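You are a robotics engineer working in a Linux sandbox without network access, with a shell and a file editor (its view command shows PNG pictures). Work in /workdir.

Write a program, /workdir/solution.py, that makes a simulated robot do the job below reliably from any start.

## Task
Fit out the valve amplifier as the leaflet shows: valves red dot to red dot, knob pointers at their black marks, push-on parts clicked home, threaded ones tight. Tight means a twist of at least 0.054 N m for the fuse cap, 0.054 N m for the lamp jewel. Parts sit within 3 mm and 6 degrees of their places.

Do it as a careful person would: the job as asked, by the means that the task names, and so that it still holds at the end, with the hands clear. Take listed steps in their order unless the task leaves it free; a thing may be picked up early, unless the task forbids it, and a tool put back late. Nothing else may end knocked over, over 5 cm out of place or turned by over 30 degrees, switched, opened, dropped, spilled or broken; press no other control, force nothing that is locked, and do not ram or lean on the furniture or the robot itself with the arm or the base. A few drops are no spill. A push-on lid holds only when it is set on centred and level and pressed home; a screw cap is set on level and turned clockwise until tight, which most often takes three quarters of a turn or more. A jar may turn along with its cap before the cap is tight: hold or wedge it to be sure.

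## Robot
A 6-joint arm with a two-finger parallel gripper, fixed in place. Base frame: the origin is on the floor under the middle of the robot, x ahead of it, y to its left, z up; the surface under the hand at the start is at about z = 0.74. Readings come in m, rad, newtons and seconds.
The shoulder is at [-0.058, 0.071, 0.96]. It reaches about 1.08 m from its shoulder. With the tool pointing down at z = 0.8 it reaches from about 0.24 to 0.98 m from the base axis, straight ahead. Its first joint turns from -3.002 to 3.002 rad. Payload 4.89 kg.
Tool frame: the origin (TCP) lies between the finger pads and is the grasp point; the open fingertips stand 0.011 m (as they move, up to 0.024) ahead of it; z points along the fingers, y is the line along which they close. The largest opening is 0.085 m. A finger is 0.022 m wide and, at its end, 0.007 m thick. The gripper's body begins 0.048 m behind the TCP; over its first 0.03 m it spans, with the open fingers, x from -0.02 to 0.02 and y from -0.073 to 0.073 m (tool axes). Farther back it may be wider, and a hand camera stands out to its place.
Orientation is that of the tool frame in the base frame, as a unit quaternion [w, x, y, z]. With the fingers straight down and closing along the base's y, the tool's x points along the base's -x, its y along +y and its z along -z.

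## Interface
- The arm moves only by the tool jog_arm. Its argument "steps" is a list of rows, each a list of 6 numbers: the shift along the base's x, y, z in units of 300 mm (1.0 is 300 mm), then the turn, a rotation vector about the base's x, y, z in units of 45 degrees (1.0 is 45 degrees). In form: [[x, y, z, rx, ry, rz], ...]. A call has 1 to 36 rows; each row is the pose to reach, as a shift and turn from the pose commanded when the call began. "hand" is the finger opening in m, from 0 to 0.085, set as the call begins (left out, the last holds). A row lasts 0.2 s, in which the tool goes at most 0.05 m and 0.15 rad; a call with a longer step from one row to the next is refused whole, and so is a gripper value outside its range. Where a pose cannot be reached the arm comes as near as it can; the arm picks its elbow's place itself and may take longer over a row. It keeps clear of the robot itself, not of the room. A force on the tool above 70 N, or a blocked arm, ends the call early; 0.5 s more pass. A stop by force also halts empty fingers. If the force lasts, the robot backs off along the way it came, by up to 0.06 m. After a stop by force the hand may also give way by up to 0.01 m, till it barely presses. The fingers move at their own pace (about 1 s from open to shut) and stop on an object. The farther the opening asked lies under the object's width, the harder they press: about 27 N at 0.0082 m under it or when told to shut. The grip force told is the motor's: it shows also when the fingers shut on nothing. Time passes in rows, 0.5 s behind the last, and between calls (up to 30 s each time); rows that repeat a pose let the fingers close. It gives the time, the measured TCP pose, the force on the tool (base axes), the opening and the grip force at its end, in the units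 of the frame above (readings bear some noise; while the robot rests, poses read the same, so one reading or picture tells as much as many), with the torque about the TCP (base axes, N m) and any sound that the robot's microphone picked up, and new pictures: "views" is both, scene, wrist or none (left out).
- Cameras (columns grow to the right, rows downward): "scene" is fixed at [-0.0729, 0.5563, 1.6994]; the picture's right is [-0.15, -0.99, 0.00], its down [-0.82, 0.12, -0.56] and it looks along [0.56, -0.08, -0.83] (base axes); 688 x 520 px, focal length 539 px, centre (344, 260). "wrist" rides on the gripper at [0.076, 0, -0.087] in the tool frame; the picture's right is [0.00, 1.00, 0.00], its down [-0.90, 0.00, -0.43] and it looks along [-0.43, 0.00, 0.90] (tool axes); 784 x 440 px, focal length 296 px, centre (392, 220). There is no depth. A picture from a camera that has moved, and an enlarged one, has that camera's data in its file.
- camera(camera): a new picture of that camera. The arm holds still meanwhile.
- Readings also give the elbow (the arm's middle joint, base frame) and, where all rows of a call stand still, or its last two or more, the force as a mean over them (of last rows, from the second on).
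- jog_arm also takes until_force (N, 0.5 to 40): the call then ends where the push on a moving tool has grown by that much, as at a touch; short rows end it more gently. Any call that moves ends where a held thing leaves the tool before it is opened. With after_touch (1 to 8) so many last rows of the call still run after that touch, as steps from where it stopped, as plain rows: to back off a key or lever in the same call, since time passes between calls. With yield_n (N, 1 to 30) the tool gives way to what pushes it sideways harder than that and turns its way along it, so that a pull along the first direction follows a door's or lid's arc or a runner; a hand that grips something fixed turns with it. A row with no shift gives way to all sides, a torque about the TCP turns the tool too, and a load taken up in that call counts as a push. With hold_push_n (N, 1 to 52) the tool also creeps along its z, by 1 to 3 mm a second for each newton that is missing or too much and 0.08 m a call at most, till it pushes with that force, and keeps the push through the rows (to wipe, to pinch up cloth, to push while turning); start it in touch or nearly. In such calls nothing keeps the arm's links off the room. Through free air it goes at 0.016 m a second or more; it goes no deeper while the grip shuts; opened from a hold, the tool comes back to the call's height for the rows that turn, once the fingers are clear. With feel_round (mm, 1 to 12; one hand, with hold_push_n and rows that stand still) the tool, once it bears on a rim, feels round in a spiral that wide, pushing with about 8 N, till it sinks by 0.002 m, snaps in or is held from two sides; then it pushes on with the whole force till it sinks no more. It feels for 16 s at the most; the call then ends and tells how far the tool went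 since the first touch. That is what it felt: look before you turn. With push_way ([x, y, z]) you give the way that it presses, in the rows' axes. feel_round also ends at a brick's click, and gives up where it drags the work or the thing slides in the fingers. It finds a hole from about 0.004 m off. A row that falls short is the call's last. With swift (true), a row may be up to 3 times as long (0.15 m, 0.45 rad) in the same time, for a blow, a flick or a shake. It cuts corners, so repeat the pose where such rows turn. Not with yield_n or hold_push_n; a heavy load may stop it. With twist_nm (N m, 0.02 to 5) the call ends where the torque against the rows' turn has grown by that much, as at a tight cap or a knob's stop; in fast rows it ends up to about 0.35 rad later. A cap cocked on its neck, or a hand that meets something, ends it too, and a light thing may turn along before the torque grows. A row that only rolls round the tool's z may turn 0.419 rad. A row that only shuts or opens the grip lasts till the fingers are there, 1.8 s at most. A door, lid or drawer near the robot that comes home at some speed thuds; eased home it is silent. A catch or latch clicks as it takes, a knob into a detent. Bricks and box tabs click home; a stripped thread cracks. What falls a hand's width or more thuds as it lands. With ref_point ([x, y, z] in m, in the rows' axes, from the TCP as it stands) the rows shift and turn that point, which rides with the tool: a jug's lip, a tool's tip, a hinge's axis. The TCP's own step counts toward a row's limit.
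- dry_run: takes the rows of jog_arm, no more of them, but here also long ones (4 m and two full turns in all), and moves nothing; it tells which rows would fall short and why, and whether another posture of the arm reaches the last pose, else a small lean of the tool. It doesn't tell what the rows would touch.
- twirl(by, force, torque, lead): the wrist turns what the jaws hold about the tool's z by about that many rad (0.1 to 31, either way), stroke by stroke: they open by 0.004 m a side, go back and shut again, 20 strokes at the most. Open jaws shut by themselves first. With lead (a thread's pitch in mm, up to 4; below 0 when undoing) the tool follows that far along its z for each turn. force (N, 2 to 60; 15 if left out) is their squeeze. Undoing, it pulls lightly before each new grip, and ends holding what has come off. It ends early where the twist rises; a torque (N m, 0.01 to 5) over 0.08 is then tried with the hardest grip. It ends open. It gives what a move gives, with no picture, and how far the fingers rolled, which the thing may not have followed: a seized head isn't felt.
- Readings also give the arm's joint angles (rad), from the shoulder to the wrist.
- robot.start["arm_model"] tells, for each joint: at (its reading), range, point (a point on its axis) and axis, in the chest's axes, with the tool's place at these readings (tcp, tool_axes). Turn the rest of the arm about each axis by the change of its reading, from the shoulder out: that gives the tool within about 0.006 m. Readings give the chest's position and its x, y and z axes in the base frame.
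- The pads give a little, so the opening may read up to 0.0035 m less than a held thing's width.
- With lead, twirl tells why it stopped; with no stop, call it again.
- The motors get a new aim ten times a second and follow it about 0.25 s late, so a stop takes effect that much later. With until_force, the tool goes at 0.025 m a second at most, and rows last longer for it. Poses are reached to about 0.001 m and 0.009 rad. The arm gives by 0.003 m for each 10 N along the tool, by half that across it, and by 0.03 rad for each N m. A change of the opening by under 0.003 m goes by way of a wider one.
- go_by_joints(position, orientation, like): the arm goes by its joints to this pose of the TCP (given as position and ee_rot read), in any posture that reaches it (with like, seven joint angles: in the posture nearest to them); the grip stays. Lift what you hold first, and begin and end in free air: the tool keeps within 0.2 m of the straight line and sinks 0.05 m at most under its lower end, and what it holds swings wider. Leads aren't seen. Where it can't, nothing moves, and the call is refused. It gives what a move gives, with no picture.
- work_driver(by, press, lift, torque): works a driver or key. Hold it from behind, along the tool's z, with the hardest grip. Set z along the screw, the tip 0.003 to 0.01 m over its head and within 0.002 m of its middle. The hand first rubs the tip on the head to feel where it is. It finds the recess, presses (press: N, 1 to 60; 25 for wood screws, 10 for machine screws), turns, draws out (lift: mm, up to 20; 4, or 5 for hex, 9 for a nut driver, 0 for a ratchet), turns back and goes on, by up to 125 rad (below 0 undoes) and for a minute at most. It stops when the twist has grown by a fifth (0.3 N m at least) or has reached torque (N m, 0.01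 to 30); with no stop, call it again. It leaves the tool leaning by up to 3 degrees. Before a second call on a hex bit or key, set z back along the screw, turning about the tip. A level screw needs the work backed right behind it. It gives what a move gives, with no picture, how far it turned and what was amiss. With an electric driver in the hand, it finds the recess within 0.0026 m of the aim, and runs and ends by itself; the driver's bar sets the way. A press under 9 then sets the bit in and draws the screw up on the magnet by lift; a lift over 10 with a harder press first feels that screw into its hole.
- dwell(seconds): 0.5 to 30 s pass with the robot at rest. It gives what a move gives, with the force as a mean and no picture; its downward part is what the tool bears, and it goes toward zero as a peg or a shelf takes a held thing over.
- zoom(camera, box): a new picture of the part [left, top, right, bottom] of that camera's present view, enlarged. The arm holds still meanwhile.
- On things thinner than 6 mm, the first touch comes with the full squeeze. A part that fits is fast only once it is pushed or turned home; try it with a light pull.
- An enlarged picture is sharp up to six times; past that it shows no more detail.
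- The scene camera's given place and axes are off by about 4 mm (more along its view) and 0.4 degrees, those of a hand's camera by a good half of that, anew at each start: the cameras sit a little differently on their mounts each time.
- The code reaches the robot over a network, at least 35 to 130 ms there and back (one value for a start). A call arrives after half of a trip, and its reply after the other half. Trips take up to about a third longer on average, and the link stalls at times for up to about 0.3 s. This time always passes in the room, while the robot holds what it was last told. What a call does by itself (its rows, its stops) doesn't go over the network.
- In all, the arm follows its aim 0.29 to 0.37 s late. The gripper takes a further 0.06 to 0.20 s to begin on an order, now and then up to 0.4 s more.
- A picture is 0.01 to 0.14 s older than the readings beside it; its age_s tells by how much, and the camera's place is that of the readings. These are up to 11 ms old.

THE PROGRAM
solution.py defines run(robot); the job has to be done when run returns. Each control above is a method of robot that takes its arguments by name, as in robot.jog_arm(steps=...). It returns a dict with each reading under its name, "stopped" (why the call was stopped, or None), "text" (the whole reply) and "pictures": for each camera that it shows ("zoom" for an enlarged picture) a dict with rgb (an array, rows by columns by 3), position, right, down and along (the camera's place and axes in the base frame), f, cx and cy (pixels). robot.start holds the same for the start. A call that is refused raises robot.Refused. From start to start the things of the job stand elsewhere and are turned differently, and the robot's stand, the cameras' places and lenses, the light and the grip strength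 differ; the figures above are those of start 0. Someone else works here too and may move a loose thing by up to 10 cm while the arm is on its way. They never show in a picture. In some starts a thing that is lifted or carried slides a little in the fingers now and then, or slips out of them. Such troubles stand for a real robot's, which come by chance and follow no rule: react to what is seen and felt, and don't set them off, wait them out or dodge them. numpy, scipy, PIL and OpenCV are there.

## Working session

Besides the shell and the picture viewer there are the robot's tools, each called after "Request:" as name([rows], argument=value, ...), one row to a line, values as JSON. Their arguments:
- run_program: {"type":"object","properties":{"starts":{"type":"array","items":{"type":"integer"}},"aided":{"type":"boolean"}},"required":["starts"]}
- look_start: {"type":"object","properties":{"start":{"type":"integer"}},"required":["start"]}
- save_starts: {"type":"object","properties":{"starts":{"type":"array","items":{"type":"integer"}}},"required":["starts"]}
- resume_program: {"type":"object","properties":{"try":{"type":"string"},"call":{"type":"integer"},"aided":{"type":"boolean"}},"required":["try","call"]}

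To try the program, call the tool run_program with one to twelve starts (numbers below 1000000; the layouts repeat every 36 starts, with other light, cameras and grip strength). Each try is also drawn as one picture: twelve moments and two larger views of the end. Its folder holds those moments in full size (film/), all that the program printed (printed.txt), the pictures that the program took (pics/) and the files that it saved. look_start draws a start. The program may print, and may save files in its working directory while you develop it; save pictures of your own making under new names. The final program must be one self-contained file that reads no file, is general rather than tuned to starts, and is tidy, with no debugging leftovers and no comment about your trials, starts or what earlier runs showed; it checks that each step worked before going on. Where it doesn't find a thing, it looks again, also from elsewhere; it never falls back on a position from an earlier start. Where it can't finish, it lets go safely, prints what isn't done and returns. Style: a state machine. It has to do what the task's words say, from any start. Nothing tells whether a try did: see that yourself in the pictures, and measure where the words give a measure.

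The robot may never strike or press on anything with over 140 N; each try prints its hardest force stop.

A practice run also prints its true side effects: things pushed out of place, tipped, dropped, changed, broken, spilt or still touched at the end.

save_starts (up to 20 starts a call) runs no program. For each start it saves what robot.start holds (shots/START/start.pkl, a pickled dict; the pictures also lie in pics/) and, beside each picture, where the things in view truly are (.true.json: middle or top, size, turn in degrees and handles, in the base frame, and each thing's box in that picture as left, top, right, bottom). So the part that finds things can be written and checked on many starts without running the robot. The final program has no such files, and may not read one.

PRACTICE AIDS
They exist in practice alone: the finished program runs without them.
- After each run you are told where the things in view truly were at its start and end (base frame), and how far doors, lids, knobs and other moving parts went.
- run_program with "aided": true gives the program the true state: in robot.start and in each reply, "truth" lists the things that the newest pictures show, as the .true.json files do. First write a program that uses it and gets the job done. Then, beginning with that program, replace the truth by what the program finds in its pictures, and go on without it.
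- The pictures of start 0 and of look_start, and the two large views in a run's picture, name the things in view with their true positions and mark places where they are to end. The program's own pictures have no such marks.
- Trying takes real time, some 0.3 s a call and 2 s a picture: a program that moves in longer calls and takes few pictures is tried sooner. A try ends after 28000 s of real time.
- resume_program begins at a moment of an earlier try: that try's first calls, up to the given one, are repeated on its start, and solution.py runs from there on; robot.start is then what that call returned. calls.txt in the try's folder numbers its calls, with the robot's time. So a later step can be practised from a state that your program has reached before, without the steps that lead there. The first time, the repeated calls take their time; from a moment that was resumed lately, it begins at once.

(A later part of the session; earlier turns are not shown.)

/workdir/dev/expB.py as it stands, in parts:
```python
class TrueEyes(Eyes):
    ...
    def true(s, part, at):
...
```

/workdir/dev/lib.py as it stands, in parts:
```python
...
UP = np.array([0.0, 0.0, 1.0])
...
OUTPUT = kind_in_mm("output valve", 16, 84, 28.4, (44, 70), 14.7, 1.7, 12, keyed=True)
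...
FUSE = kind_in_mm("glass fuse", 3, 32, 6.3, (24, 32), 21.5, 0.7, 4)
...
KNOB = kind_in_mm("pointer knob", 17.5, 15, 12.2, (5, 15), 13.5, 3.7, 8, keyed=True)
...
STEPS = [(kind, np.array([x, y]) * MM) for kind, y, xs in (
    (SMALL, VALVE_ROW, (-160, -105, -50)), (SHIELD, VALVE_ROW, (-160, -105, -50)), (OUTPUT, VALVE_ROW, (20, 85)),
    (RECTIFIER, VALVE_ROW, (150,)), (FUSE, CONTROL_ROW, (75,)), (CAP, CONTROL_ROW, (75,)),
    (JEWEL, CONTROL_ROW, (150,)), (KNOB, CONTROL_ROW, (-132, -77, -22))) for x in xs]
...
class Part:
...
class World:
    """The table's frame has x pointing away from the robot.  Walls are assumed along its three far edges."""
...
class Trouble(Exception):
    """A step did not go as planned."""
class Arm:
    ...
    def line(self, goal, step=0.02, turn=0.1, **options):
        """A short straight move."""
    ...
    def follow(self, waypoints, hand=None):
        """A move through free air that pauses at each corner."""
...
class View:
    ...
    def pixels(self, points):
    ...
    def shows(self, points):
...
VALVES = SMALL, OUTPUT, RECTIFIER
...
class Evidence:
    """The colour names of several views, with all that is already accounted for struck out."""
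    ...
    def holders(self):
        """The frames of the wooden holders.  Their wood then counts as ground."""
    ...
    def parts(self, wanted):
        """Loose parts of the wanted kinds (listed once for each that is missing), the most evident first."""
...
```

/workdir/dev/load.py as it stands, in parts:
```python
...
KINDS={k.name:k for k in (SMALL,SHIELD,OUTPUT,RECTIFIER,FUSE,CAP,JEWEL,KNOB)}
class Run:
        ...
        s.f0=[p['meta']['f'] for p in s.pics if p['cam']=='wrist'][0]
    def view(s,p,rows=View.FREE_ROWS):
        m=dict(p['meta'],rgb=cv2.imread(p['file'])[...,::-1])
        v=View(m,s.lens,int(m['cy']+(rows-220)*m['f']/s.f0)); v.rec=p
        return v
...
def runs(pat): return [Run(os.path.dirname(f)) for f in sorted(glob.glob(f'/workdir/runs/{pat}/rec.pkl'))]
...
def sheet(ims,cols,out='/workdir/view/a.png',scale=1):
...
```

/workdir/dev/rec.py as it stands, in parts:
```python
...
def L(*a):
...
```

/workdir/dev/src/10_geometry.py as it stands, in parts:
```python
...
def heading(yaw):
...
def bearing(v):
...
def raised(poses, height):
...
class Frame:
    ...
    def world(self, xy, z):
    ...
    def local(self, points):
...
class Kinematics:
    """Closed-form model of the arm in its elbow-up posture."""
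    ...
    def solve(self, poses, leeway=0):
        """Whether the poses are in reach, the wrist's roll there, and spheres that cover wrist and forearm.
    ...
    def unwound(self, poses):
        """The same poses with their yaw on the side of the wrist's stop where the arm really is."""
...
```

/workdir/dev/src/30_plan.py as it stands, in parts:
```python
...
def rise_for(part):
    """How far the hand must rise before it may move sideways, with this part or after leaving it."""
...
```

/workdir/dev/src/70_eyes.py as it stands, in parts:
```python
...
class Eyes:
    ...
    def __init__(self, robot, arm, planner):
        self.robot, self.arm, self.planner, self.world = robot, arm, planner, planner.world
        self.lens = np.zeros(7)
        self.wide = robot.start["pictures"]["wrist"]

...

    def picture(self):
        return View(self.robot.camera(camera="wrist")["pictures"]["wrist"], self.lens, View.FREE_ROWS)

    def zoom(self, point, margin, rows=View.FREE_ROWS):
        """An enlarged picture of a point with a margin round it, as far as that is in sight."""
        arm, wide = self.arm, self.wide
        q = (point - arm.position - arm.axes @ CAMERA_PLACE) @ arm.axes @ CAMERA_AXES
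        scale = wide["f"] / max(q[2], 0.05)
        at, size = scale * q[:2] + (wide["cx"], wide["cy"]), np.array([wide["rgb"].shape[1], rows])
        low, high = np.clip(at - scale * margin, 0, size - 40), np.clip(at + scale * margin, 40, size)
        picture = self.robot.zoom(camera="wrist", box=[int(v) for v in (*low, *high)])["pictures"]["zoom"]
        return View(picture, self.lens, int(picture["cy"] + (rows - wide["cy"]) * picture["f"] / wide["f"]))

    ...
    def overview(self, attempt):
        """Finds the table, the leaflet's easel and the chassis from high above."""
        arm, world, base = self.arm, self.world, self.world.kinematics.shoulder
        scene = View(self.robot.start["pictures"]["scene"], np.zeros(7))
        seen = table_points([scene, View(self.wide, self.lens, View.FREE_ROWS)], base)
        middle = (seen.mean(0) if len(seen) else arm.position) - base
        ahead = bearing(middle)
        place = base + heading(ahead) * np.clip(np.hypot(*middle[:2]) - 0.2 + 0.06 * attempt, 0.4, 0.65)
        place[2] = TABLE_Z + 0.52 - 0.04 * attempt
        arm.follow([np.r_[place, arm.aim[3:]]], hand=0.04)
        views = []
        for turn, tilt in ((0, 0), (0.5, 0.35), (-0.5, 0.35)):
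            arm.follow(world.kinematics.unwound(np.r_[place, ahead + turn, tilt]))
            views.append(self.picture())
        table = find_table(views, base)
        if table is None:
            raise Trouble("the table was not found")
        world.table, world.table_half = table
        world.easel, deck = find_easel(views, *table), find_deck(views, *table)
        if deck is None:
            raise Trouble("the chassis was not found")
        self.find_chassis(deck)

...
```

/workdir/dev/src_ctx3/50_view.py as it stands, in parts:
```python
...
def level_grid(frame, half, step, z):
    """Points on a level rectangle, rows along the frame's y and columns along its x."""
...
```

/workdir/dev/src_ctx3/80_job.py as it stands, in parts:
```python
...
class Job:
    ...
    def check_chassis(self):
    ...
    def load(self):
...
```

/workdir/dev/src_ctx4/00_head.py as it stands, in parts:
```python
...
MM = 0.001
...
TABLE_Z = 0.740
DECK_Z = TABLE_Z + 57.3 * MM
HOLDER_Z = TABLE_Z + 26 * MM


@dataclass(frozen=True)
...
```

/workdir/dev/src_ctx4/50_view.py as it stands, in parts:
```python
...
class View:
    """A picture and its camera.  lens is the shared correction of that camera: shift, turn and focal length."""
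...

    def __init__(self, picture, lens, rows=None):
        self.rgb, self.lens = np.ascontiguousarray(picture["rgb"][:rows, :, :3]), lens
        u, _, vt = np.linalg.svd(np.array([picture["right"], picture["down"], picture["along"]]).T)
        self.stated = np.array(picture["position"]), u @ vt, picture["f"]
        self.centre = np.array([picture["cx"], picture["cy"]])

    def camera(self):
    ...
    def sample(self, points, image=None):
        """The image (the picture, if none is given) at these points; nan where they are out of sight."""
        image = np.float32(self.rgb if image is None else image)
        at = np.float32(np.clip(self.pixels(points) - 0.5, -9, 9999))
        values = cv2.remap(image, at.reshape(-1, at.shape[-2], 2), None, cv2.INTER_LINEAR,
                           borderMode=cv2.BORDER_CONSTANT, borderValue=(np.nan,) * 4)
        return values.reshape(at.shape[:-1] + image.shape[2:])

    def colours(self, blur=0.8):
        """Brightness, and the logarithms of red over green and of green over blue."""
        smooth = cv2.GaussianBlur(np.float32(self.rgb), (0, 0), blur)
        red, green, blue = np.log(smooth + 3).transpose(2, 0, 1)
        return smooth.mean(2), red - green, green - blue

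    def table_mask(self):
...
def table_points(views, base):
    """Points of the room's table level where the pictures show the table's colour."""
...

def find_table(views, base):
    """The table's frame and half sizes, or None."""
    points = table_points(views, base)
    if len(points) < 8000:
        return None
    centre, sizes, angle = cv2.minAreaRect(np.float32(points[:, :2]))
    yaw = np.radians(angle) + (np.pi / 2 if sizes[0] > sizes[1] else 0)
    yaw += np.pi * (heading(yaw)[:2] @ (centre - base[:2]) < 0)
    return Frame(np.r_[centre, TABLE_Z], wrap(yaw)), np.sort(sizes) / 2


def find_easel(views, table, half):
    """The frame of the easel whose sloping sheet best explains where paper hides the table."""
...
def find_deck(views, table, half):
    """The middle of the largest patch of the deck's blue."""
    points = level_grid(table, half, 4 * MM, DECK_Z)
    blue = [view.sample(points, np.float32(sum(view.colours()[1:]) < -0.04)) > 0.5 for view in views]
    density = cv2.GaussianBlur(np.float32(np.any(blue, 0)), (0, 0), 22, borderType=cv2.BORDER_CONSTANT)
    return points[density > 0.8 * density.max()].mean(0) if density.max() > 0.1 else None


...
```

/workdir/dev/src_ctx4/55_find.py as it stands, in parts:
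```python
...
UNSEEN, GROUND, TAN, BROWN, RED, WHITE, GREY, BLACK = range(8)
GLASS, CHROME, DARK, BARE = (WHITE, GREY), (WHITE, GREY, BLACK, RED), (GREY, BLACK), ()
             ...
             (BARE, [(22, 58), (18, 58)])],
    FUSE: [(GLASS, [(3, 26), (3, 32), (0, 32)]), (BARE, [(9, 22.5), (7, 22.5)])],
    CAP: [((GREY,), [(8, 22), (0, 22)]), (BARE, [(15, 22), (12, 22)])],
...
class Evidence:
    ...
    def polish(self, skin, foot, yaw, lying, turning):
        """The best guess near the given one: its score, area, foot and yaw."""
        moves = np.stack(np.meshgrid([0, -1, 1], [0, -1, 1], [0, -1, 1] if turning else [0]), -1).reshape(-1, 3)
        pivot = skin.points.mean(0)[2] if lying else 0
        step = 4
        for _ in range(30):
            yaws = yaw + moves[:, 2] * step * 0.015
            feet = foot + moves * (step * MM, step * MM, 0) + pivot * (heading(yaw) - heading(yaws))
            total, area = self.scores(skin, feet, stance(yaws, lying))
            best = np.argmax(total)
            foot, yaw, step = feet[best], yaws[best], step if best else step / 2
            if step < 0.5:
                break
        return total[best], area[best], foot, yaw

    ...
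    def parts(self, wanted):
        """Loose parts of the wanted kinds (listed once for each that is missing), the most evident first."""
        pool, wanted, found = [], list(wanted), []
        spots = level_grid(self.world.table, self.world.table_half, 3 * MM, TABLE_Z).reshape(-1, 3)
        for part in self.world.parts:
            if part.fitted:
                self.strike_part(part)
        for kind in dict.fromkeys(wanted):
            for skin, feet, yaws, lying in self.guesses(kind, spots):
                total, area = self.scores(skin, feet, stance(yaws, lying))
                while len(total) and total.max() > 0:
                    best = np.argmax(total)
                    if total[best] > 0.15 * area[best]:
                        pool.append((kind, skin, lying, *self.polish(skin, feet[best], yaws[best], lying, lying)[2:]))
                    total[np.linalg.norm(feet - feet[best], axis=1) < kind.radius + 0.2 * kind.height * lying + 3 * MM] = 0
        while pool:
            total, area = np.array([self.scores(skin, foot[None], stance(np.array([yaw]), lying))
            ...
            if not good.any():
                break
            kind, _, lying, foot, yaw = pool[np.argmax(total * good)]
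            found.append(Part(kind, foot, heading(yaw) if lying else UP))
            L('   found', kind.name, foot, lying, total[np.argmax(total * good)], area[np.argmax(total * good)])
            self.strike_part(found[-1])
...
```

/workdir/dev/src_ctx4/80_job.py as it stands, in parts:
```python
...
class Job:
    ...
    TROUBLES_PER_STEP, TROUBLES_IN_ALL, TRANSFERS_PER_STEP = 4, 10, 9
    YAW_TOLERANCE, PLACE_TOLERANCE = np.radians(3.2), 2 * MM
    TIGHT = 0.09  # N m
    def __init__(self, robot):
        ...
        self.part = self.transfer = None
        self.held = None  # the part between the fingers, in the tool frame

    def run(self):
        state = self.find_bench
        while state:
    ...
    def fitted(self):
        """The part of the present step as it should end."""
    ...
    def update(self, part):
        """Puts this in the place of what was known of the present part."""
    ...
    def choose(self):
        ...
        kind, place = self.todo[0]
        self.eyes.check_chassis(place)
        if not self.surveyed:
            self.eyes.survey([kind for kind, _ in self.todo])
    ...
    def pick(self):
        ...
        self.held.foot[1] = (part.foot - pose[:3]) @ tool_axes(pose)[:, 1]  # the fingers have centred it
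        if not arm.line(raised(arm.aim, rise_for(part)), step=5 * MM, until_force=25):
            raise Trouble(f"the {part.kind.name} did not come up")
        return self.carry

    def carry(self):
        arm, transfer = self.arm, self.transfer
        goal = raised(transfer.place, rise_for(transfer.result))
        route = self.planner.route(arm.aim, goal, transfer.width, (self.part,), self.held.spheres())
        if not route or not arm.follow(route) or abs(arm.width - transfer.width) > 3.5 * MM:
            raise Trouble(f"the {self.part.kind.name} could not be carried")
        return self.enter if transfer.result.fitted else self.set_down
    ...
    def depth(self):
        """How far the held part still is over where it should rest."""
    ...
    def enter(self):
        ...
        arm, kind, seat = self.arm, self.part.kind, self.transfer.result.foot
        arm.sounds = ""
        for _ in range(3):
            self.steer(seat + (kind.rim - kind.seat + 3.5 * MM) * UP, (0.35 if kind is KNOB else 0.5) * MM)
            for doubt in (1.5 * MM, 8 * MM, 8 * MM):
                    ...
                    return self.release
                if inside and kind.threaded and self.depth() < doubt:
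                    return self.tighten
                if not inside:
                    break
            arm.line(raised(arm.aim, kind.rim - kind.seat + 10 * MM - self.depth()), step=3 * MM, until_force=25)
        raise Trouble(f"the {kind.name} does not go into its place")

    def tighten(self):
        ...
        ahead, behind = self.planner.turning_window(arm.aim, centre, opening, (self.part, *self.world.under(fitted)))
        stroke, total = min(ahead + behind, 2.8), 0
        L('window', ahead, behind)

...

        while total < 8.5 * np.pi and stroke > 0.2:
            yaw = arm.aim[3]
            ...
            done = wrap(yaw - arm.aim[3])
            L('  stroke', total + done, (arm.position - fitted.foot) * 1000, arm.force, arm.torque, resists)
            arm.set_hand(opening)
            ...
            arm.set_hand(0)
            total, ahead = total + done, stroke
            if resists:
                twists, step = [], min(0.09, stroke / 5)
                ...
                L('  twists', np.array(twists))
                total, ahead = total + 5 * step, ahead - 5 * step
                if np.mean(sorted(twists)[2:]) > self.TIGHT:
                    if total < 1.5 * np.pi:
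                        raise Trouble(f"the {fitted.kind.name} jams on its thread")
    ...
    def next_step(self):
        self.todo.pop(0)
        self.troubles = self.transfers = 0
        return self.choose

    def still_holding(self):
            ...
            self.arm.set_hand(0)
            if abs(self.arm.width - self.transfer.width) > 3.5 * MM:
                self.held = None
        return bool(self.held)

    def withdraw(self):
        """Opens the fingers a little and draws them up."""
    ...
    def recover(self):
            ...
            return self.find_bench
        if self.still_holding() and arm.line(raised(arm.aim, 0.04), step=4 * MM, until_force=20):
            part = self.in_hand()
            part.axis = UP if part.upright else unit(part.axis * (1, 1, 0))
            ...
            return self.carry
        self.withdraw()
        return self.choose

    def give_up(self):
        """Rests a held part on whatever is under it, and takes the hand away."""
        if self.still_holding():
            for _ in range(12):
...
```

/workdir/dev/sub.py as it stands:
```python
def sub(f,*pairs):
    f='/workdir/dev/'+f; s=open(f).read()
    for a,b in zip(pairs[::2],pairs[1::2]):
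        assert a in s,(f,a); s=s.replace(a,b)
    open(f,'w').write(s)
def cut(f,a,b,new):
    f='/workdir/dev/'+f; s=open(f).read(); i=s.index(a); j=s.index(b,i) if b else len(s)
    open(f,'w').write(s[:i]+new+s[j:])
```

```bash
cd /workdir/dev && python3 - <<'E'
from sub import *
sub('src/00_head.py','HOLDER_Z = TABLE_Z + 26 * MM\n','HOLDER_Z = TABLE_Z + 26 * MM\nTABLE_COLOUR = np.array([71, 40.5, 35.7])\n')
sub('src/50_view.py','''    def __init__(self, picture, lens, rows=None):
        self.rgb, self.lens = np.ascontiguousarray(picture["rgb"][:rows, :, :3]), lens
''','''    def __init__(self, picture, lens, rows=None, gains=1):
        self.rgb, self.lens = np.ascontiguousarray(picture["rgb"][:rows, :, :3] * gains, np.float32), lens
''','''        image = np.float32(self.rgb if image is None else image)
''','''        image = self.rgb if image is None else np.float32(image)
''','cv2.GaussianBlur(np.float32(self.rgb), (0, 0), blur)','cv2.GaussianBlur(self.rgb, (0, 0), blur)',
'''def find_table(views''','''def white_balance(views):
    """Gains for red, green and blue that give the table its own colour, whatever the light and the camera."""
    cloth = np.vstack([view.rgb[view.table_mask() > 0] for view in views])
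    low, high = np.percentile(cloth[:, 0], (25, 75))
    return TABLE_COLOUR / cloth[(cloth[:, 0] >= low) & (cloth[:, 0] <= high)].mean(0)


def find_table(views''','sum(view.colours()[1:]) < -0.04','sum(view.colours()[1:]) < -0.02')
sub('src/70_eyes.py','self.lens = np.zeros(7)','self.lens, self.gains = np.zeros(7), np.ones(3)',
'''    def picture(self):
        return View(self.robot.camera(camera="wrist")["pictures"]["wrist"], self.lens, View.FREE_ROWS)

''','',
'''        return View(picture, self.lens, int(picture["cy"] + (rows - wide["cy"]) * picture["f"] / wide["f"]))''',
'''        rows = int(picture["cy"] + (rows - wide["cy"]) * picture["f"] / wide["f"])
        return View(picture, self.lens, rows, self.gains)''',
'''        views = []
        for turn, tilt in ((0, 0), (0.5, 0.35), (-0.5, 0.35)):
            arm.follow(world.kinematics.unwound(np.r_[place, ahead + turn, tilt]))
            views.append(self.picture())
        table = find_table(views, base)
        if table is None:
            raise Trouble("the table was not found")
''','''        pictures = []
        for turn, tilt in ((0, 0), (0.5, 0.35), (-0.5, 0.35)):
            arm.follow(world.kinematics.unwound(np.r_[place, ahead + turn, tilt]))
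            pictures.append(self.robot.camera(camera="wrist")["pictures"]["wrist"])
        views = [View(picture, self.lens, View.FREE_ROWS) for picture in pictures]
        if len(table_points(views, base)) < 8000:
            raise Trouble("the table was not found")
        self.gains = white_balance(views)
        views = [View(picture, self.lens, View.FREE_ROWS, self.gains) for picture in pictures]
        table = find_table(views, base)
''','0.06 * attempt, 0.4, 0.65)','0.06 * attempt, 0.5, 0.65)')
sub('src/50_view.py','''    """The table's frame and half sizes, or None."""
    points = table_points(views, base)
    if len(points) < 8000:
        return None
    centre, sizes, angle = cv2.minAreaRect(np.float32(points[:, :2]))''','''    """The table's frame and half sizes."""
    centre, sizes, angle = cv2.minAreaRect(np.float32(table_points(views, base)[:, :2]))''')
sub('load.py','''        v=View(m,s.lens,int(m['cy']+(rows-220)*m['f']/s.f0)); v.rec=p''','''        v=View(m,s.lens,int(m['cy']+(rows-220)*m['f']/s.f0),s.gains); v.rec=p''',
'''    def view(s,p''','''        s.gains=1; ov=s.views('overview')[:3]
        if ov: s.gains=white_balance(ov)
    def view(s,p''')
E
cat > t_over.py <<'E'
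from load import *
np.set_printoptions(precision=3,suppress=True,linewidth=170)
kin=Kinematics.__new__(Kinematics); kin.barred=[]
for r in runs('01[4-7]*'):
    vs=r.views('overview')[:3]; kin.shoulder=base=r.base
    t=find_table(vs,base); d=find_deck(vs,*t); e=find_easel(vs,*t)
    pts=level_grid(t[0],t[1],4*MM,DECK_Z)
    mid=t[0].origin-base; a=bearing(mid); place=base+heading(a)*np.clip(np.hypot(*mid[:2])-0.2,0.5,0.65); place[2]=TABLE_Z+0.52
    ok=kin.solve(np.array([np.r_[place,a+u,v] for u,v in ((0,0),(.5,.35),(-.5,.35))]),1)[0]
    print(r.path[-8:],r.gains,t[1],round(np.degrees(t[0].yaw),1),t[0].local(e.origin),r.chassis.local(d) if hasattr(r,'chassis') else d,ok)
E
python3 t_over.py
```

```text
start109 [1.165 1.2   1.23 ] [0.303 0.556] -45.0 [0.195 0.272] [-0.027  0.   ] [ True  True  True]
start112 [0.916 0.828 0.782] [0.302 0.552] 0.0 [0.168 0.298] [-0.045  0.005] [ True  True  True]
start115 [1.103 1.113 1.128] [0.3   0.556] 0.0 [0.191 0.281] [ 0.004 -0.016] [ True  True  True]
start116 [0.953 0.944 0.945] [0.3   0.552] 0.0 [0.198 0.285] [-0.033 -0.004] [ True  True  True]
start117 [0.83  0.842 0.845] [0.301 0.554] 45.0 [0.197 0.286] [-0.008 -0.007] [ True  True  True]
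start121 [0.972 0.961 0.962] [0.3   0.554] 90.0 [0.177 0.303] [ 0.004 -0.015] [ True  True  True]
start123 [0.906 0.876 0.859] [0.3   0.552] 0.0 [0.198 0.285] [ 0.016 -0.022] [ True  True  True]
start125 [1.122 1.173 1.193] [0.3   0.552] 0.0 [0.196 0.282] [-0.029 -0.003] [ True  True  True]
start130 [0.926 0.939 0.928] [0.3  0.55] 0.0 [0.177 0.289] [-0.052 -0.002] [ True  True  True]
start138 [1.001 1.019 1.022] [0.301 0.554] 45.0 [0.196 0.286] [-0.035  0.002] [ True  True  True]
start140 [1.078 1.121 1.139] [0.302 0.554] 0.0 [0.199 0.283] [-0.027  0.001] [ True  True  True]
start142 [1.023 1.002 0.965] [0.3   0.554] 0.0 [0.187 0.291] [-0.048 -0.003] [ True  True  True]
start151 [0.843 0.863 0.862] [0.3   0.554] 0.0 [0.192 0.283] [ 0.012 -0.018] [ True  True  True]
start157 [1.069 1.101 1.127] [0.302 0.554] 90.0 [0.178 0.303] [ 0.003 -0.015] [ True  True  True]
start176 [1.031 1.048 1.048] [0.3   0.552] 0.0 [0.198 0.282] [-0.027  0.001] [ True  True  True]
start177 [1.026 1.034 1.056] [0.3   0.553] 45.0 [0.197 0.284] [-0.04 -0.  ] [ True  True  True]
start180 [0.922 0.935 0.927] [0.303 0.556] 45.0 [0.196 0.285] [ 0.008 -0.022] [ True  True  True]
start181 [0.986 1.014 1.023] [0.303 0.554] -45.0 [0.197 0.271] [-0.039 -0.002] [ True  True  True]
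start182 [1.21  1.241 1.288] [0.3   0.554] 0.0 [0.199 0.283] [ 0.002 -0.012] [ True  True  True]
start183 [0.911 0.972 1.032] [0.304 0.56 ] -45.0 [0.191 0.299] [ 0.424 -0.494  0.797] [ True  True  True]
start184 [1.23  1.234 1.195] [0.3   0.552] 0.0 [0.167 0.301] [-0.032  0.01 ] [ True  True  True]
start185 [1.031 1.053 1.045] [0.301 0.553] 45.0 [0.152 0.309] [-0.002 -0.01 ] [ True  True  True]
start186 [0.986 1.017 1.044] [0.301 0.554] 45.0 [0.19  0.264] [-0.043  0.001] [ True  True  True]
start188 [1.135 1.162 1.17 ] [0.3   0.552] 0.0 [0.197 0.284] [-0.038 -0.   ] [ True  True  True]
start189 [1.127 1.14  1.122] [0.301 0.554] 45.0 [0.197 0.285] [0.002 0.001] [ True  True  True]
start190 [0.802 0.778 0.766] [0.303 0.554] -45.0 [0.194 0.272] [-0.025 -0.008] [ True  True  True]
start191 [0.933 0.87  0.811] [0.301 0.554] -45.0 [0.187 0.292] [-0.021 -0.002] [ True  True  True]
start193 [0.958 0.925 0.911] [0.3  0.55] 90.0 [0.176 0.304] [ 0.004 -0.013] [ True  True  True]
```

```bash
cd /workdir/dev && cat t_find.py | head -50; cat fake.py | head -50
```

```text
from t_sheet import *
import time
def world_of(r):
    w=World(None); w.table,w.table_half,w.chassis=r.table,r.half,r.chassis
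    w.easel=find_easel(r.views('overview')[:3],r.table,r.half); return w
if __name__=='__main__':
  for r in runs(sys.argv[1]):
    w=world_of(r); V=r.views('survey')[:11]; first=[v.rec['n'] for v in V]
    V=[v for v in V if v.rec['n']<first[0]+40]+r.views('calib')
    t0=time.time(); ev=Evidence(V,w); t1=time.time(); w.holders=ev.holders(); t2=time.time()
    spots=level_grid(w.table,w.table_half,3*MM,TABLE_Z).reshape(-1,3)
    P=ev.parts([k for k,_ in STEPS],spots); t3=time.time()
    th={}
    for p in r.pics:
        if p['n']<=first[-1]:
            for t in p['truth']: th[(t['name'],tuple(t['centre']))]=t
    for f in glob.glob(f"/workdir/shots/{int(r.path.split('start')[1])%36}/pics/*.true.json"):
        d=json.load(open(f)); d=d if isinstance(d,list) else d.get('things',d)
        for t in d: th[(t['name'],tuple(t['centre']))]=t
    for p in r.pics:
        for t in p['truth']: th[(t['name'],tuple(t['centre']))]=t
    th=list(th.values()); s=''; bad=''
    for h in w.holders:
        t=min([t for t in th if t['name']=='valve holder']+[dict(centre=np.zeros(3),yaw=0)],key=lambda t:np.linalg.norm(t['centre']-h.origin)); s+=f" H{np.linalg.norm((t['centre']-h.origin)[:2])*1000:.0f}/{np.degrees(wrap(2*(np.radians(t['yaw']+90)-h.yaw))/2):.0f}"
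    for p in P:
        c=[part_of(t) for t in th if t['name']==p.kind.name]; q=min(c,key=lambda q:np.linalg.norm(q.middle-p.middle)) if c else None
        e=np.linalg.norm(q.middle-p.middle)*1000 if q else 999
        s+=f" {p.kind.name.split()[-1][:2] if p.kind not in VALVES else p.kind.name[:2]}{'' if p.upright else '_'}{e:.0f}:{p.dbg[0]/p.dbg[1]*10:.0f}"
        if e>4 or q.upright!=p.upright: bad+=f' BAD {p.kind.name} {p.middle.round(3)} {np.round(p.dbg)}'
    print(r.path[-3:],len(P),f'{t1-t0:.1f} {t2-t1:.1f} {t3-t2:.1f}',s,bad,flush=True)
# smoke test: kinematic fake robot that stops with no pictures; only checks that the module imports and Job constructs
import pickle,sys; sys.path.insert(0,'/workdir'); import os; os.chdir('/tmp')
import solution
st=pickle.load(open('/workdir/shots/0/start.pkl','rb'))
class R: start=st; Refused=KeyError
j=solution.Job(solution.Rec(R())); print('ok')
```

```bash
cd /workdir/dev && cat > t_find2.py <<'E'
from load import *
import time
def part_of(t):
    k = KINDS[t['name']]; c = np.array(t['centre']); y = np.radians(t['yaw'])
    if t['tilt'] > 20: return Part(k, c - heading(y - np.pi / 2) * k.height / 2, heading(y - np.pi / 2))
    foot = np.r_[c[:2], t['foot_top_z'][0]]
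    if k is KNOB: foot = foot - 0.0024 * heading(y + np.pi / 2)
    return Part(k, foot, yaw=y)
def truth(layout):
    th={}
    for f in glob.glob(f"/workdir/shots/{layout}/pics/*.true.json"):
        for t in json.load(open(f))['things']: th[(t['name'],tuple(t['centre']))]=t
    return [part_of(t) for t in th.values() if t['name'] in KINDS]
def world_of(r):
    w=World(None); w.table,w.table_half,w.chassis=r.table,r.half,r.chassis
    w.easel=find_easel(r.views('overview')[:3],r.table,r.half); return w
def first_survey(r):
    V=[]
    for p in r.pics:
        if p['tag']=='survey': V.append(r.view(p))
        elif V: break
    return V[:24]
if __name__=='__main__':
  for r in runs(sys.argv[1])[int(sys.argv[2])::2]:
    if not hasattr(r,'chassis'): continue
    w=world_of(r); V=first_survey(r); LINES.clear()
    t0=time.time(); ev=Evidence(V,w); w.holders=ev.holders(); P=ev.parts([k for k,_ in STEPS])
    T=truth(int(r.path.split('start')[1])%36); s=''
    for p,l in zip(P,[l for l in LINES if l[0]=='   found']):
        c=[q for q in T if q.kind is p.kind]; q=min(c,key=lambda q:np.linalg.norm(q.middle-p.middle)) if c else None
        e=np.linalg.norm(q.middle-p.middle)*1000 if q else 999
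        s+=f" {p.kind.name.split()[-1][:2] if p.kind not in VALVES else p.kind.name[:2]}{'' if p.upright else '_'}{'%.0f'%e if e<30 else '?'}:{l[-2]/l[-1]*10:.0f}"
    print(r.path[-3:],len(V),len(w.holders),len(P),f'{time.time()-t0:.0f}s',s,flush=True)
E
(python3 t_find2.py '01[67]*' 0 > /tmp/p1.txt & python3 t_find2.py '01[67]*' 1 > /tmp/p2.txt; wait; cat /tmp/p1.txt /tmp/p2.txt)
```

```text
151 21 2 15 40s  re_1:13 sm_1:10 ou_?:6 ou0:12 sh1:9 kn2:10 sm1:8 sm1:8 kn1:10 sh1:9 sh0:9 kn2:10 ca1:10 je1:25 fu?:9
176 24 2 15 38s  re_1:13 ou1:10 ou1:10 sm0:9 sm1:9 sh0:10 sm1:9 sh1:10 kn3:10 kn3:10 kn2:10 sh0:8 ca2:10 je1:26 fu?:8
180 24 2 15 22s  re1:10 ou1:11 ou1:12 sh1:9 kn2:10 sm1:8 sm1:8 sm0:7 sh0:9 kn2:10 sh1:10 kn?:10 je1:25 ca1:9 fu2:9
182 24 2 15 26s  re1:10 sm0:8 sh0:9 sh1:9 sm1:9 kn2:10 sm2:8 ou1:12 kn1:10 ou2:11 kn2:10 sh1:10 ca2:10 je0:25 fu?:8
184 24 2 14 23s  re1:10 ou1:12 ou0:10 sm1:9 sh0:9 sm1:9 sm1:8 kn1:10 sh1:9 kn2:10 kn1:10 je1:21 sh1:9 ca1:10
186 23 2 15 36s  re_3:11 ou2:11 sm2:8 sh1:9 sh2:10 ou2:11 sm3:9 sm1:10 kn1:10 kn?:10 sh1:9 kn1:10 je2:19 ca2:10 fu2:5
189 24 2 15 21s  ou0:11 re0:10 ou1:10 kn1:10 sm1:9 sh1:10 sm1:9 sh2:9 sm1:9 kn3:10 kn1:10 sh1:10 je0:22 ca1:10 fu?:8
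191 24 2 15 35s  re_1:13 ou1:11 ou1:11 sh1:9 kn2:10 sh1:10 sh2:10 kn1:10 sm2:9 sm1:9 kn2:10 sm1:8 je1:20 ca1:10 fu?:8
157 22 2 15 37s  re_1:13 ou2:10 ou2:10 kn3:10 sh1:9 sm1:9 sm1:8 kn2:10 sh1:9 kn2:10 sm0:9 sh2:9 ca0:10 je1:22 fu?:6
177 23 2 15 25s  re1:10 ou2:12 sm0:9 sh0:9 ou1:12 sm1:9 kn1:10 sh1:10 kn3:10 sh1:10 kn2:10 sm0:9 ca3:8 je1:21 fu?:8
181 24 2 15 32s  re_1:13 ou1:11 ou1:12 sm0:9 sm0:9 kn2:10 sh1:9 sm0:9 sh0:9 kn1:10 sh1:8 kn1:10 je1:22 ca1:9 fu?:10
185 24 2 15 19s  re2:10 ou2:11 ou1:11 sm2:7 sm1:9 sm0:9 kn2:10 sh0:9 kn2:10 sh1:9 kn2:10 sh1:10 je1:23 ca1:10 fu?:5
188 24 2 15 26s  re1:10 ou1:11 ou3:10 sh1:9 sm0:9 sm1:8 sh0:9 sm0:9 sh1:9 kn3:10 kn1:10 kn2:10 je1:24 ca1:10 fu?:8
190 23 2 15 35s  re_5:12 ou2:11 ou2:10 sh1:9 kn3:10 sm2:9 sh3:9 kn3:10 sm1:9 sm2:9 kn1:10 sh2:10 ca0:10 je2:21 fu1:9
193 7 2 14 14s  re_2:13 sm1:9 sm1:9 sm1:9 ou2:10 ou_?:7 kn2:10 sh1:10 kn3:10 ca1:10 kn2:10 je1:27 sh1:10 fu?:8
```

```bash
cd /workdir/dev && grep -m16 "found" ../runs/016_start151/log.txt | grep -E "output|fuse"; grep -m16 "found" ../runs/017_start184/log.txt | grep -E "glass fuse"; cat > t_find3.py <<'E'
from t_find2 import *
ims=[]
for pat,at in (('016_start151',None),('017_start184',None)):
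    r=runs(pat)[0]; w=world_of(r); V=first_survey(r); LINES.clear()
    ev=Evidence(V,w); w.holders=ev.holders(); P=ev.parts([k for k,_ in STEPS])
    print([(np.round(p.foot,3),np.round(p.axis,2)) for p in P if p.kind in (OUTPUT,FUSE)],[np.round(q.foot,3) for q in truth(int(pat[-3:])%36) if q.kind is OUTPUT])
    if '151' in pat: c=[p.middle for p in P if p.kind is OUTPUT and not p.upright][0]
    else: c=np.array(eval([l for l in open(r.path+'/log.txt') if 'found glass fuse' in l][0].split('fuse')[1].split(']')[0]+']'))+0.03*UP
    ev=Evidence(V,w); pal=np.array([(0,0,120),(110,30,30),(220,170,80),(120,70,20),(255,0,0),(255,255,255),(128,128,128),(0,0,0)],np.uint8)
    k=0
    for v,n in zip(V,ev.names):
        if v.shows(c) and k<4:
            k+=1; x,y=np.int32(v.pixels(c)); h=90 if '151' in pat else 40
            for im in (v.rgb*1.4,pal[n]):
                im=cv2.copyMakeBorder(np.uint8(np.clip(im,0,255)),h,h,h,h,cv2.BORDER_CONSTANT); ims.append(cv2.resize(im[y:y+2*h,x:x+2*h],(190,190),interpolation=cv2.INTER_NEAREST))
    ims+=[ims[0]*0]*(8-2*k)
sheet(ims,8)
E
python3 t_find3.py
```

```text
   found output valve [0.7906, -0.3007, 0.74] False 2958.1169 2617.8602
   found output valve [0.7266, -0.2502, 0.746] False 2893.0058 2462.6184
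   found fuse cap [0.5421, -0.1962, 0.74] False 713.8428 730.7414
   found glass fuse [0.7672, 0.3005, 0.744] False 103.6162 115.8627
   found glass fuse [0.6941, 0.0191, 0.744] False 95.8851 211.2477
[(array([ 0.731, -0.292,  0.756]), array([ 0.99, -0.1 ,  0.  ])), (array([ 0.727, -0.25 ,  0.746]), array([0., 0., 1.])), (array([0.767, 0.301, 0.744]), array([0., 0., 1.]))] [array([ 0.727, -0.25 ,  0.746]), array([ 0.79 , -0.302,  0.74 ])]
[(array([ 0.894, -0.477,  0.74 ]), array([0., 0., 1.])), (array([ 0.652, -0.488,  0.746]), array([0., 0., 1.]))] [array([ 0.652, -0.488,  0.746]), array([ 0.894, -0.476,  0.74 ])]
```

View /workdir/view/a.png

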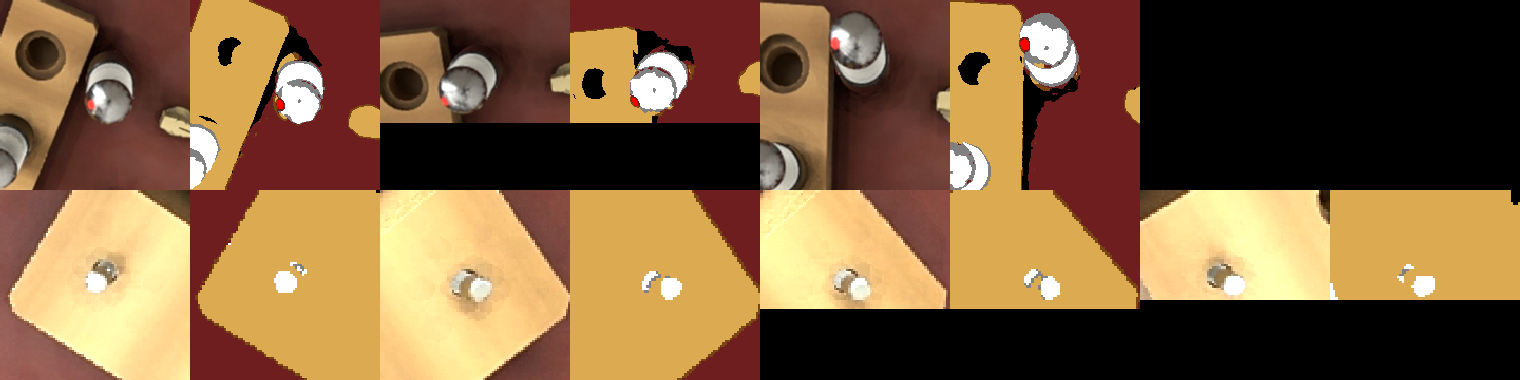

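```bash
cd /workdir/dev && python3 - <<'E'
from sub import *
sub('src/55_find.py','''    FUSE: [(GLASS, [(3, 26), (3, 32), (0, 32)]), (BARE, [(9, 22.5), (7, 22.5)])],''',
'''    FUSE: [((*GLASS, GROUND), [(3, 26), (3, 32)]), (GLASS, [(2.7, 32), (0, 32)]), (BARE, [(9, 22.5), (7, 22.5)])],''',
'''            kind, _, lying, foot, yaw = pool[np.argmax(total * good)]
''','''            best = np.argmax(good * total * np.minimum(total / np.maximum(area, 1), 1))
            kind, _, lying, foot, yaw = pool[best]
''','total[np.argmax(total * good)], area[np.argmax(total * good)]','total[best], area[best]')
E
(python3 t_find2.py '01[467]*' 0 > /tmp/p1.txt & python3 t_find2.py '01[467]*' 1 > /tmp/p2.txt; wait; cat /tmp/p1.txt /tmp/p2.txt)
```

```text
109 10 2 15 17s  re_2:13 ou2:12 ou2:11 sh1:10 sm1:9 kn2:10 sm2:9 kn1:10 sh1:10 sm1:9 sh1:10 ca1:10 kn3:10 je1:21 fu?:15
115 10 2 15 17s  re_2:14 ou0:11 ou1:10 kn2:10 sh1:9 sm2:9 sh3:9 sm1:9 sm_1:10 kn1:10 kn1:10 sh2:10 ca2:10 je2:27 fu?:15
117 10 2 15 10s  re0:10 ou1:10 ou0:10 sm1:9 sm1:8 kn2:10 kn1:10 kn1:10 sh1:9 sm1:9 sh2:9 sh0:10 je0:22 ca1:10 fu?:16
123 10 2 15 17s  re_1:13 ou0:12 sm0:9 kn1:10 kn2:10 kn2:10 sh1:9 ou1:13 sm0:9 sm0:9 sh1:8 je0:19 sh1:10 ca1:10 fu?:12
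130 10 2 15 12s  ou1:11 re0:11 ou1:10 sh1:9 sm0:9 kn2:10 sh1:10 sm1:9 sm1:9 kn2:10 kn2:10 sh1:10 ca0:10 je1:22 fu?:14
140 10 2 15 19s  re_1:13 ou1:11 ou1:11 sm1:9 sm1:9 sh2:9 sm1:9 kn2:10 sh2:10 sh2:10 kn3:10 kn2:10 ca2:10 je1:21 fu?:12
151 21 2 15 34s  re_1:13 sm_1:10 ou1:11 ou0:12 kn2:10 sh1:9 kn1:10 sh1:9 kn2:10 sm1:8 sh0:9 sm1:8 ca1:10 je1:25 fu?:15
176 24 2 15 41s  re_1:13 ou1:10 ou1:10 sm0:9 sh0:10 kn3:10 sm1:9 sm1:9 sh1:10 kn3:10 kn2:10 sh0:8 ca2:10 je1:26 fu?:16
180 24 2 15 23s  re1:10 ou1:11 ou1:12 sh1:9 kn2:10 sm1:8 sm1:8 kn2:10 sh0:9 sm0:7 sh1:10 kn?:10 je1:25 ca1:9 fu2:15
182 24 2 15 28s  re1:10 sh0:9 kn2:10 sm1:9 sm0:8 ou1:12 sh1:9 kn1:10 ou2:11 kn2:10 sm2:8 sh1:10 ca2:10 je0:25 fu?:14
184 24 2 15 29s  re1:10 ou1:12 ou0:10 sm1:9 sh0:9 sm1:9 kn1:10 kn2:10 sh1:9 sm1:8 kn1:10 je1:21 ca1:10 sh1:9 fu?:11
186 23 2 15 39s  re_3:11 ou2:11 sh2:10 sh1:9 ou2:11 sm2:8 sm1:10 kn1:10 sm3:9 kn?:10 kn1:10 sh1:9 je2:19 ca2:10 fu2:14
189 24 2 15 26s  ou0:11 re0:10 ou1:10 kn1:10 sm1:9 sh1:10 sh2:9 sm1:9 sm1:9 kn3:10 kn1:10 sh1:10 je0:22 ca1:10 fu?:14
191 24 2 15 35s  re_1:13 ou1:11 ou1:11 sh1:9 kn2:10 sh1:10 sh2:10 kn1:10 sm2:9 sm1:9 kn2:10 sm1:8 je1:20 ca1:10 fu?:13
112 10 2 15 13s  re0:10 ou1:11 ou1:11 kn1:10 sh1:9 kn2:10 sm1:7 sh1:8 sm0:9 kn1:10 sh1:9 sm1:8 ca1:10 je2:22 fu?:13
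116 10 2 15 12s  ou1:11 sh2:10 ou1:14 re1:10 sh1:9 sm1:9 kn2:10 sh2:8 sm1:9 kn2:10 sm1:9 kn3:10 ca3:10 je1:28 fu?:16
121 10 2 14 14s  re_1:14 ou2:10 kn2:10 sm1:9 sm1:9 sm?:9 kn2:10 kn4:10 sh0:9 sh2:10 sh1:10 ca2:10 je1:21 fu?:13
125 10 2 15 16s  re_1:12 sm1:9 ou0:14 ou0:14 sh1:10 sh1:10 kn3:10 sm0:9 sh2:10 kn1:10 sm2:9 kn3:9 je1:22 ca1:10 fu?:16
138 10 2 15 12s  ou1:10 ou1:11 sm1:9 re1:11 sh0:10 kn3:10 kn1:10 sm1:9 sm1:9 kn1:10 sh0:10 sh2:9 ca1:10 je0:19 fu?:14
142 10 2 15 20s  re_1:13 ou0:10 sh1:9 kn1:10 kn2:10 ou1:10 kn3:10 sm0:9 sm1:9 sm1:8 sh2:8 sh2:9 je0:23 ca1:10 fu0:12
157 22 2 15 31s  re_1:13 ou2:10 ou2:10 kn3:10 sh1:9 sm1:9 kn2:10 kn2:10 sm1:8 sh1:9 sm0:9 sh2:9 ca0:10 je1:22 fu?:13
177 23 2 15 24s  re1:10 ou2:12 ou1:12 sm0:9 sh0:9 kn1:10 sm1:9 sh1:10 kn3:10 sh1:10 kn2:10 sm0:9 ca3:8 je1:21 fu?:14
181 24 2 15 31s  re_1:13 ou1:11 ou1:12 sm0:9 sm0:9 kn2:10 sh1:9 sh0:9 sm0:9 kn1:10 sh1:8 kn1:10 je1:22 ca1:9 fu?:13
185 24 2 15 23s  re2:10 ou2:11 ou1:11 sm0:9 sm1:9 kn2:10 sm2:7 sh0:9 kn2:10 sh1:9 kn2:10 sh1:10 je1:23 ca1:10 fu?:13
188 24 2 15 26s  re1:10 ou1:11 ou3:10 sh1:9 sm0:9 sh0:9 sm1:8 sm0:9 kn3:10 kn1:10 sh1:9 kn2:10 je1:24 ca1:10 fu?:14
190 23 2 15 40s  re_5:12 ou2:11 ou2:10 sh1:9 kn3:10 kn3:10 sh3:9 kn1:10 sm2:9 sm1:9 sm2:9 sh2:10 ca0:10 je2:21 fu1:14
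193 7 2 15 15s  re_2:13 sm1:9 sm1:9 ou2:10 sm1:9 kn2:10 ou1:9 sh1:10 sh1:10 sh1:8 kn3:10 ca1:10 kn2:10 je1:27 fu?:16
```

```bash
cd /workdir/dev && python3 - <<'E'
from sub import *
sub('src/80_job.py',
'''        self.held = None  # the part between the fingers, in the tool frame
''','''        self.held = None  # the part between the fingers, in the tool frame
        self.at_seat = False  # whether the present part has been brought to its seat
        self.screwed = 0  # how far it has been turned there
''',
'''    YAW_TOLERANCE, PLACE_TOLERANCE = np.radians(3.2), 2 * MM''','''    YAW_TOLERANCE, PLACE_TOLERANCE = np.radians(3.2), 2.6 * MM''',
'''        t = self.transfer; L('plan\'''','''        if self.at_seat and self.part.kind.threaded:
            self.transfer.pick = self.transfer.place
        t = self.transfer; L('plan\'''',
'''        if not arm.line(raised(arm.aim, rise_for(part)), step=5 * MM, until_force=25):
            raise Trouble(f"the {part.kind.name} did not come up")
        return self.carry
''','''        if self.at_seat and part.kind.threaded:
            return self.tighten
        if not self.lift(rise_for(part)):
            raise Trouble(f"the {part.kind.name} did not come up")
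        return self.carry
''',
'''    def carry(self):
        arm, transfer = self.arm, self.transfer
''','''    def holding(self):
        return self.held is not None and abs(self.arm.width - self.transfer.width) < 3.5 * MM

    def lift(self, height):
        """Draws the held part up, gently if a thread may have caught it.  Tells whether it came along."""
        pull = 8 if self.part.kind.threaded else 25
        return self.arm.line(raised(self.arm.aim, height), step=4 * MM, hold=2, until_force=pull) and self.holding()

    def carry(self):
        arm, transfer = self.arm, self.transfer
        self.at_seat, self.screwed = False, 0
''',
'''or abs(arm.width - transfer.width) > 3.5 * MM:
            raise Trouble(f"the {self.part.kind.name} could not be carried")''','''or not self.holding():
            raise Trouble(f"the {self.part.kind.name} could not be carried")''',
'''        arm.sounds = ""
        for _ in range(3):
''','''        arm.sounds, self.at_seat = "", True
        for _ in range(3):
            if not self.holding():
                raise Trouble(f"the {kind.name} has left the fingers")
''',
'''                if inside and kind.threaded and self.depth() < doubt:
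                    return self.tighten
                if not inside:
                    break
            arm.line(raised(arm.aim, kind.rim - kind.seat + 10 * MM - self.depth()), step=3 * MM, until_force=25)
''','''                if kind.threaded and self.depth() < doubt:
                    return self.tighten
                if not inside and self.depth() > 8 * MM:
                    break
            self.lift(kind.rim - kind.seat + 10 * MM - self.depth())
''',
'''        stroke, total = min(ahead + behind, 2.8), 0
''','''        stroke, enough = min(ahead + behind, 2.8), self.screwed + 8.5 * np.pi
''','while total < 8.5 * np.pi and','while self.screwed < enough and',"L('  stroke', total + done","L('  stroke', self.screwed + done",
'''            total, ahead = total + done, stroke
''','''            if not self.holding():
                raise Trouble(f"the {fitted.kind.name} has left the fingers")
            self.screwed, ahead = self.screwed + done, stroke
''','total, ahead = total + 5 * step, ahead - 5 * step','self.screwed, ahead = self.screwed + 5 * step, ahead - 5 * step','if total < 1.5 * np.pi','if self.screwed < 1.5 * np.pi',
'''        self.troubles = self.transfers = 0
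        return self.choose
''','''        self.troubles = self.transfers = 0
        return self.choose
''',
'''        self.eyes.check_chassis(place)
''','''        self.at_seat = False
        self.eyes.check_chassis(place)
''',
'''            if abs(self.arm.width - self.transfer.width) > 3.5 * MM:
                self.held = None
        return bool(self.held)
''','''        return self.holding()
''',
'''        if self.still_holding() and arm.line(raised(arm.aim, 0.04), step=4 * MM, until_force=20):
''','''        was_held = self.held is not None
        if self.still_holding() and self.lift(0.04):
''',
'''        self.withdraw()
        return self.choose
''','''        self.withdraw()
        if was_held and self.at_seat:
            self.update(replace(self.fitted(), fitted=False))
            return self.measure
        return self.choose
''')
E
grep -n "def lower" -A8 src/80_job.py; cd ..; dev/build.sh dev/rec.py dev/expC.py && python3 dev/fake.py
```

```text
153:    def lower(self, force):
154-        """Lowers the held part slowly until it bears with this force.  Tells whether it does."""
155-        for _ in range(2):
156-            way = min(self.depth() + 12 * MM, 36 * MM)
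157-            if way > 1 * MM and not self.arm.line(raised(self.arm.aim, -way), step=0.8 * MM, until_force=force):
158-                return True
159-        return False
160-
161-    def let_go(self):
1782 solution.py
ok
```

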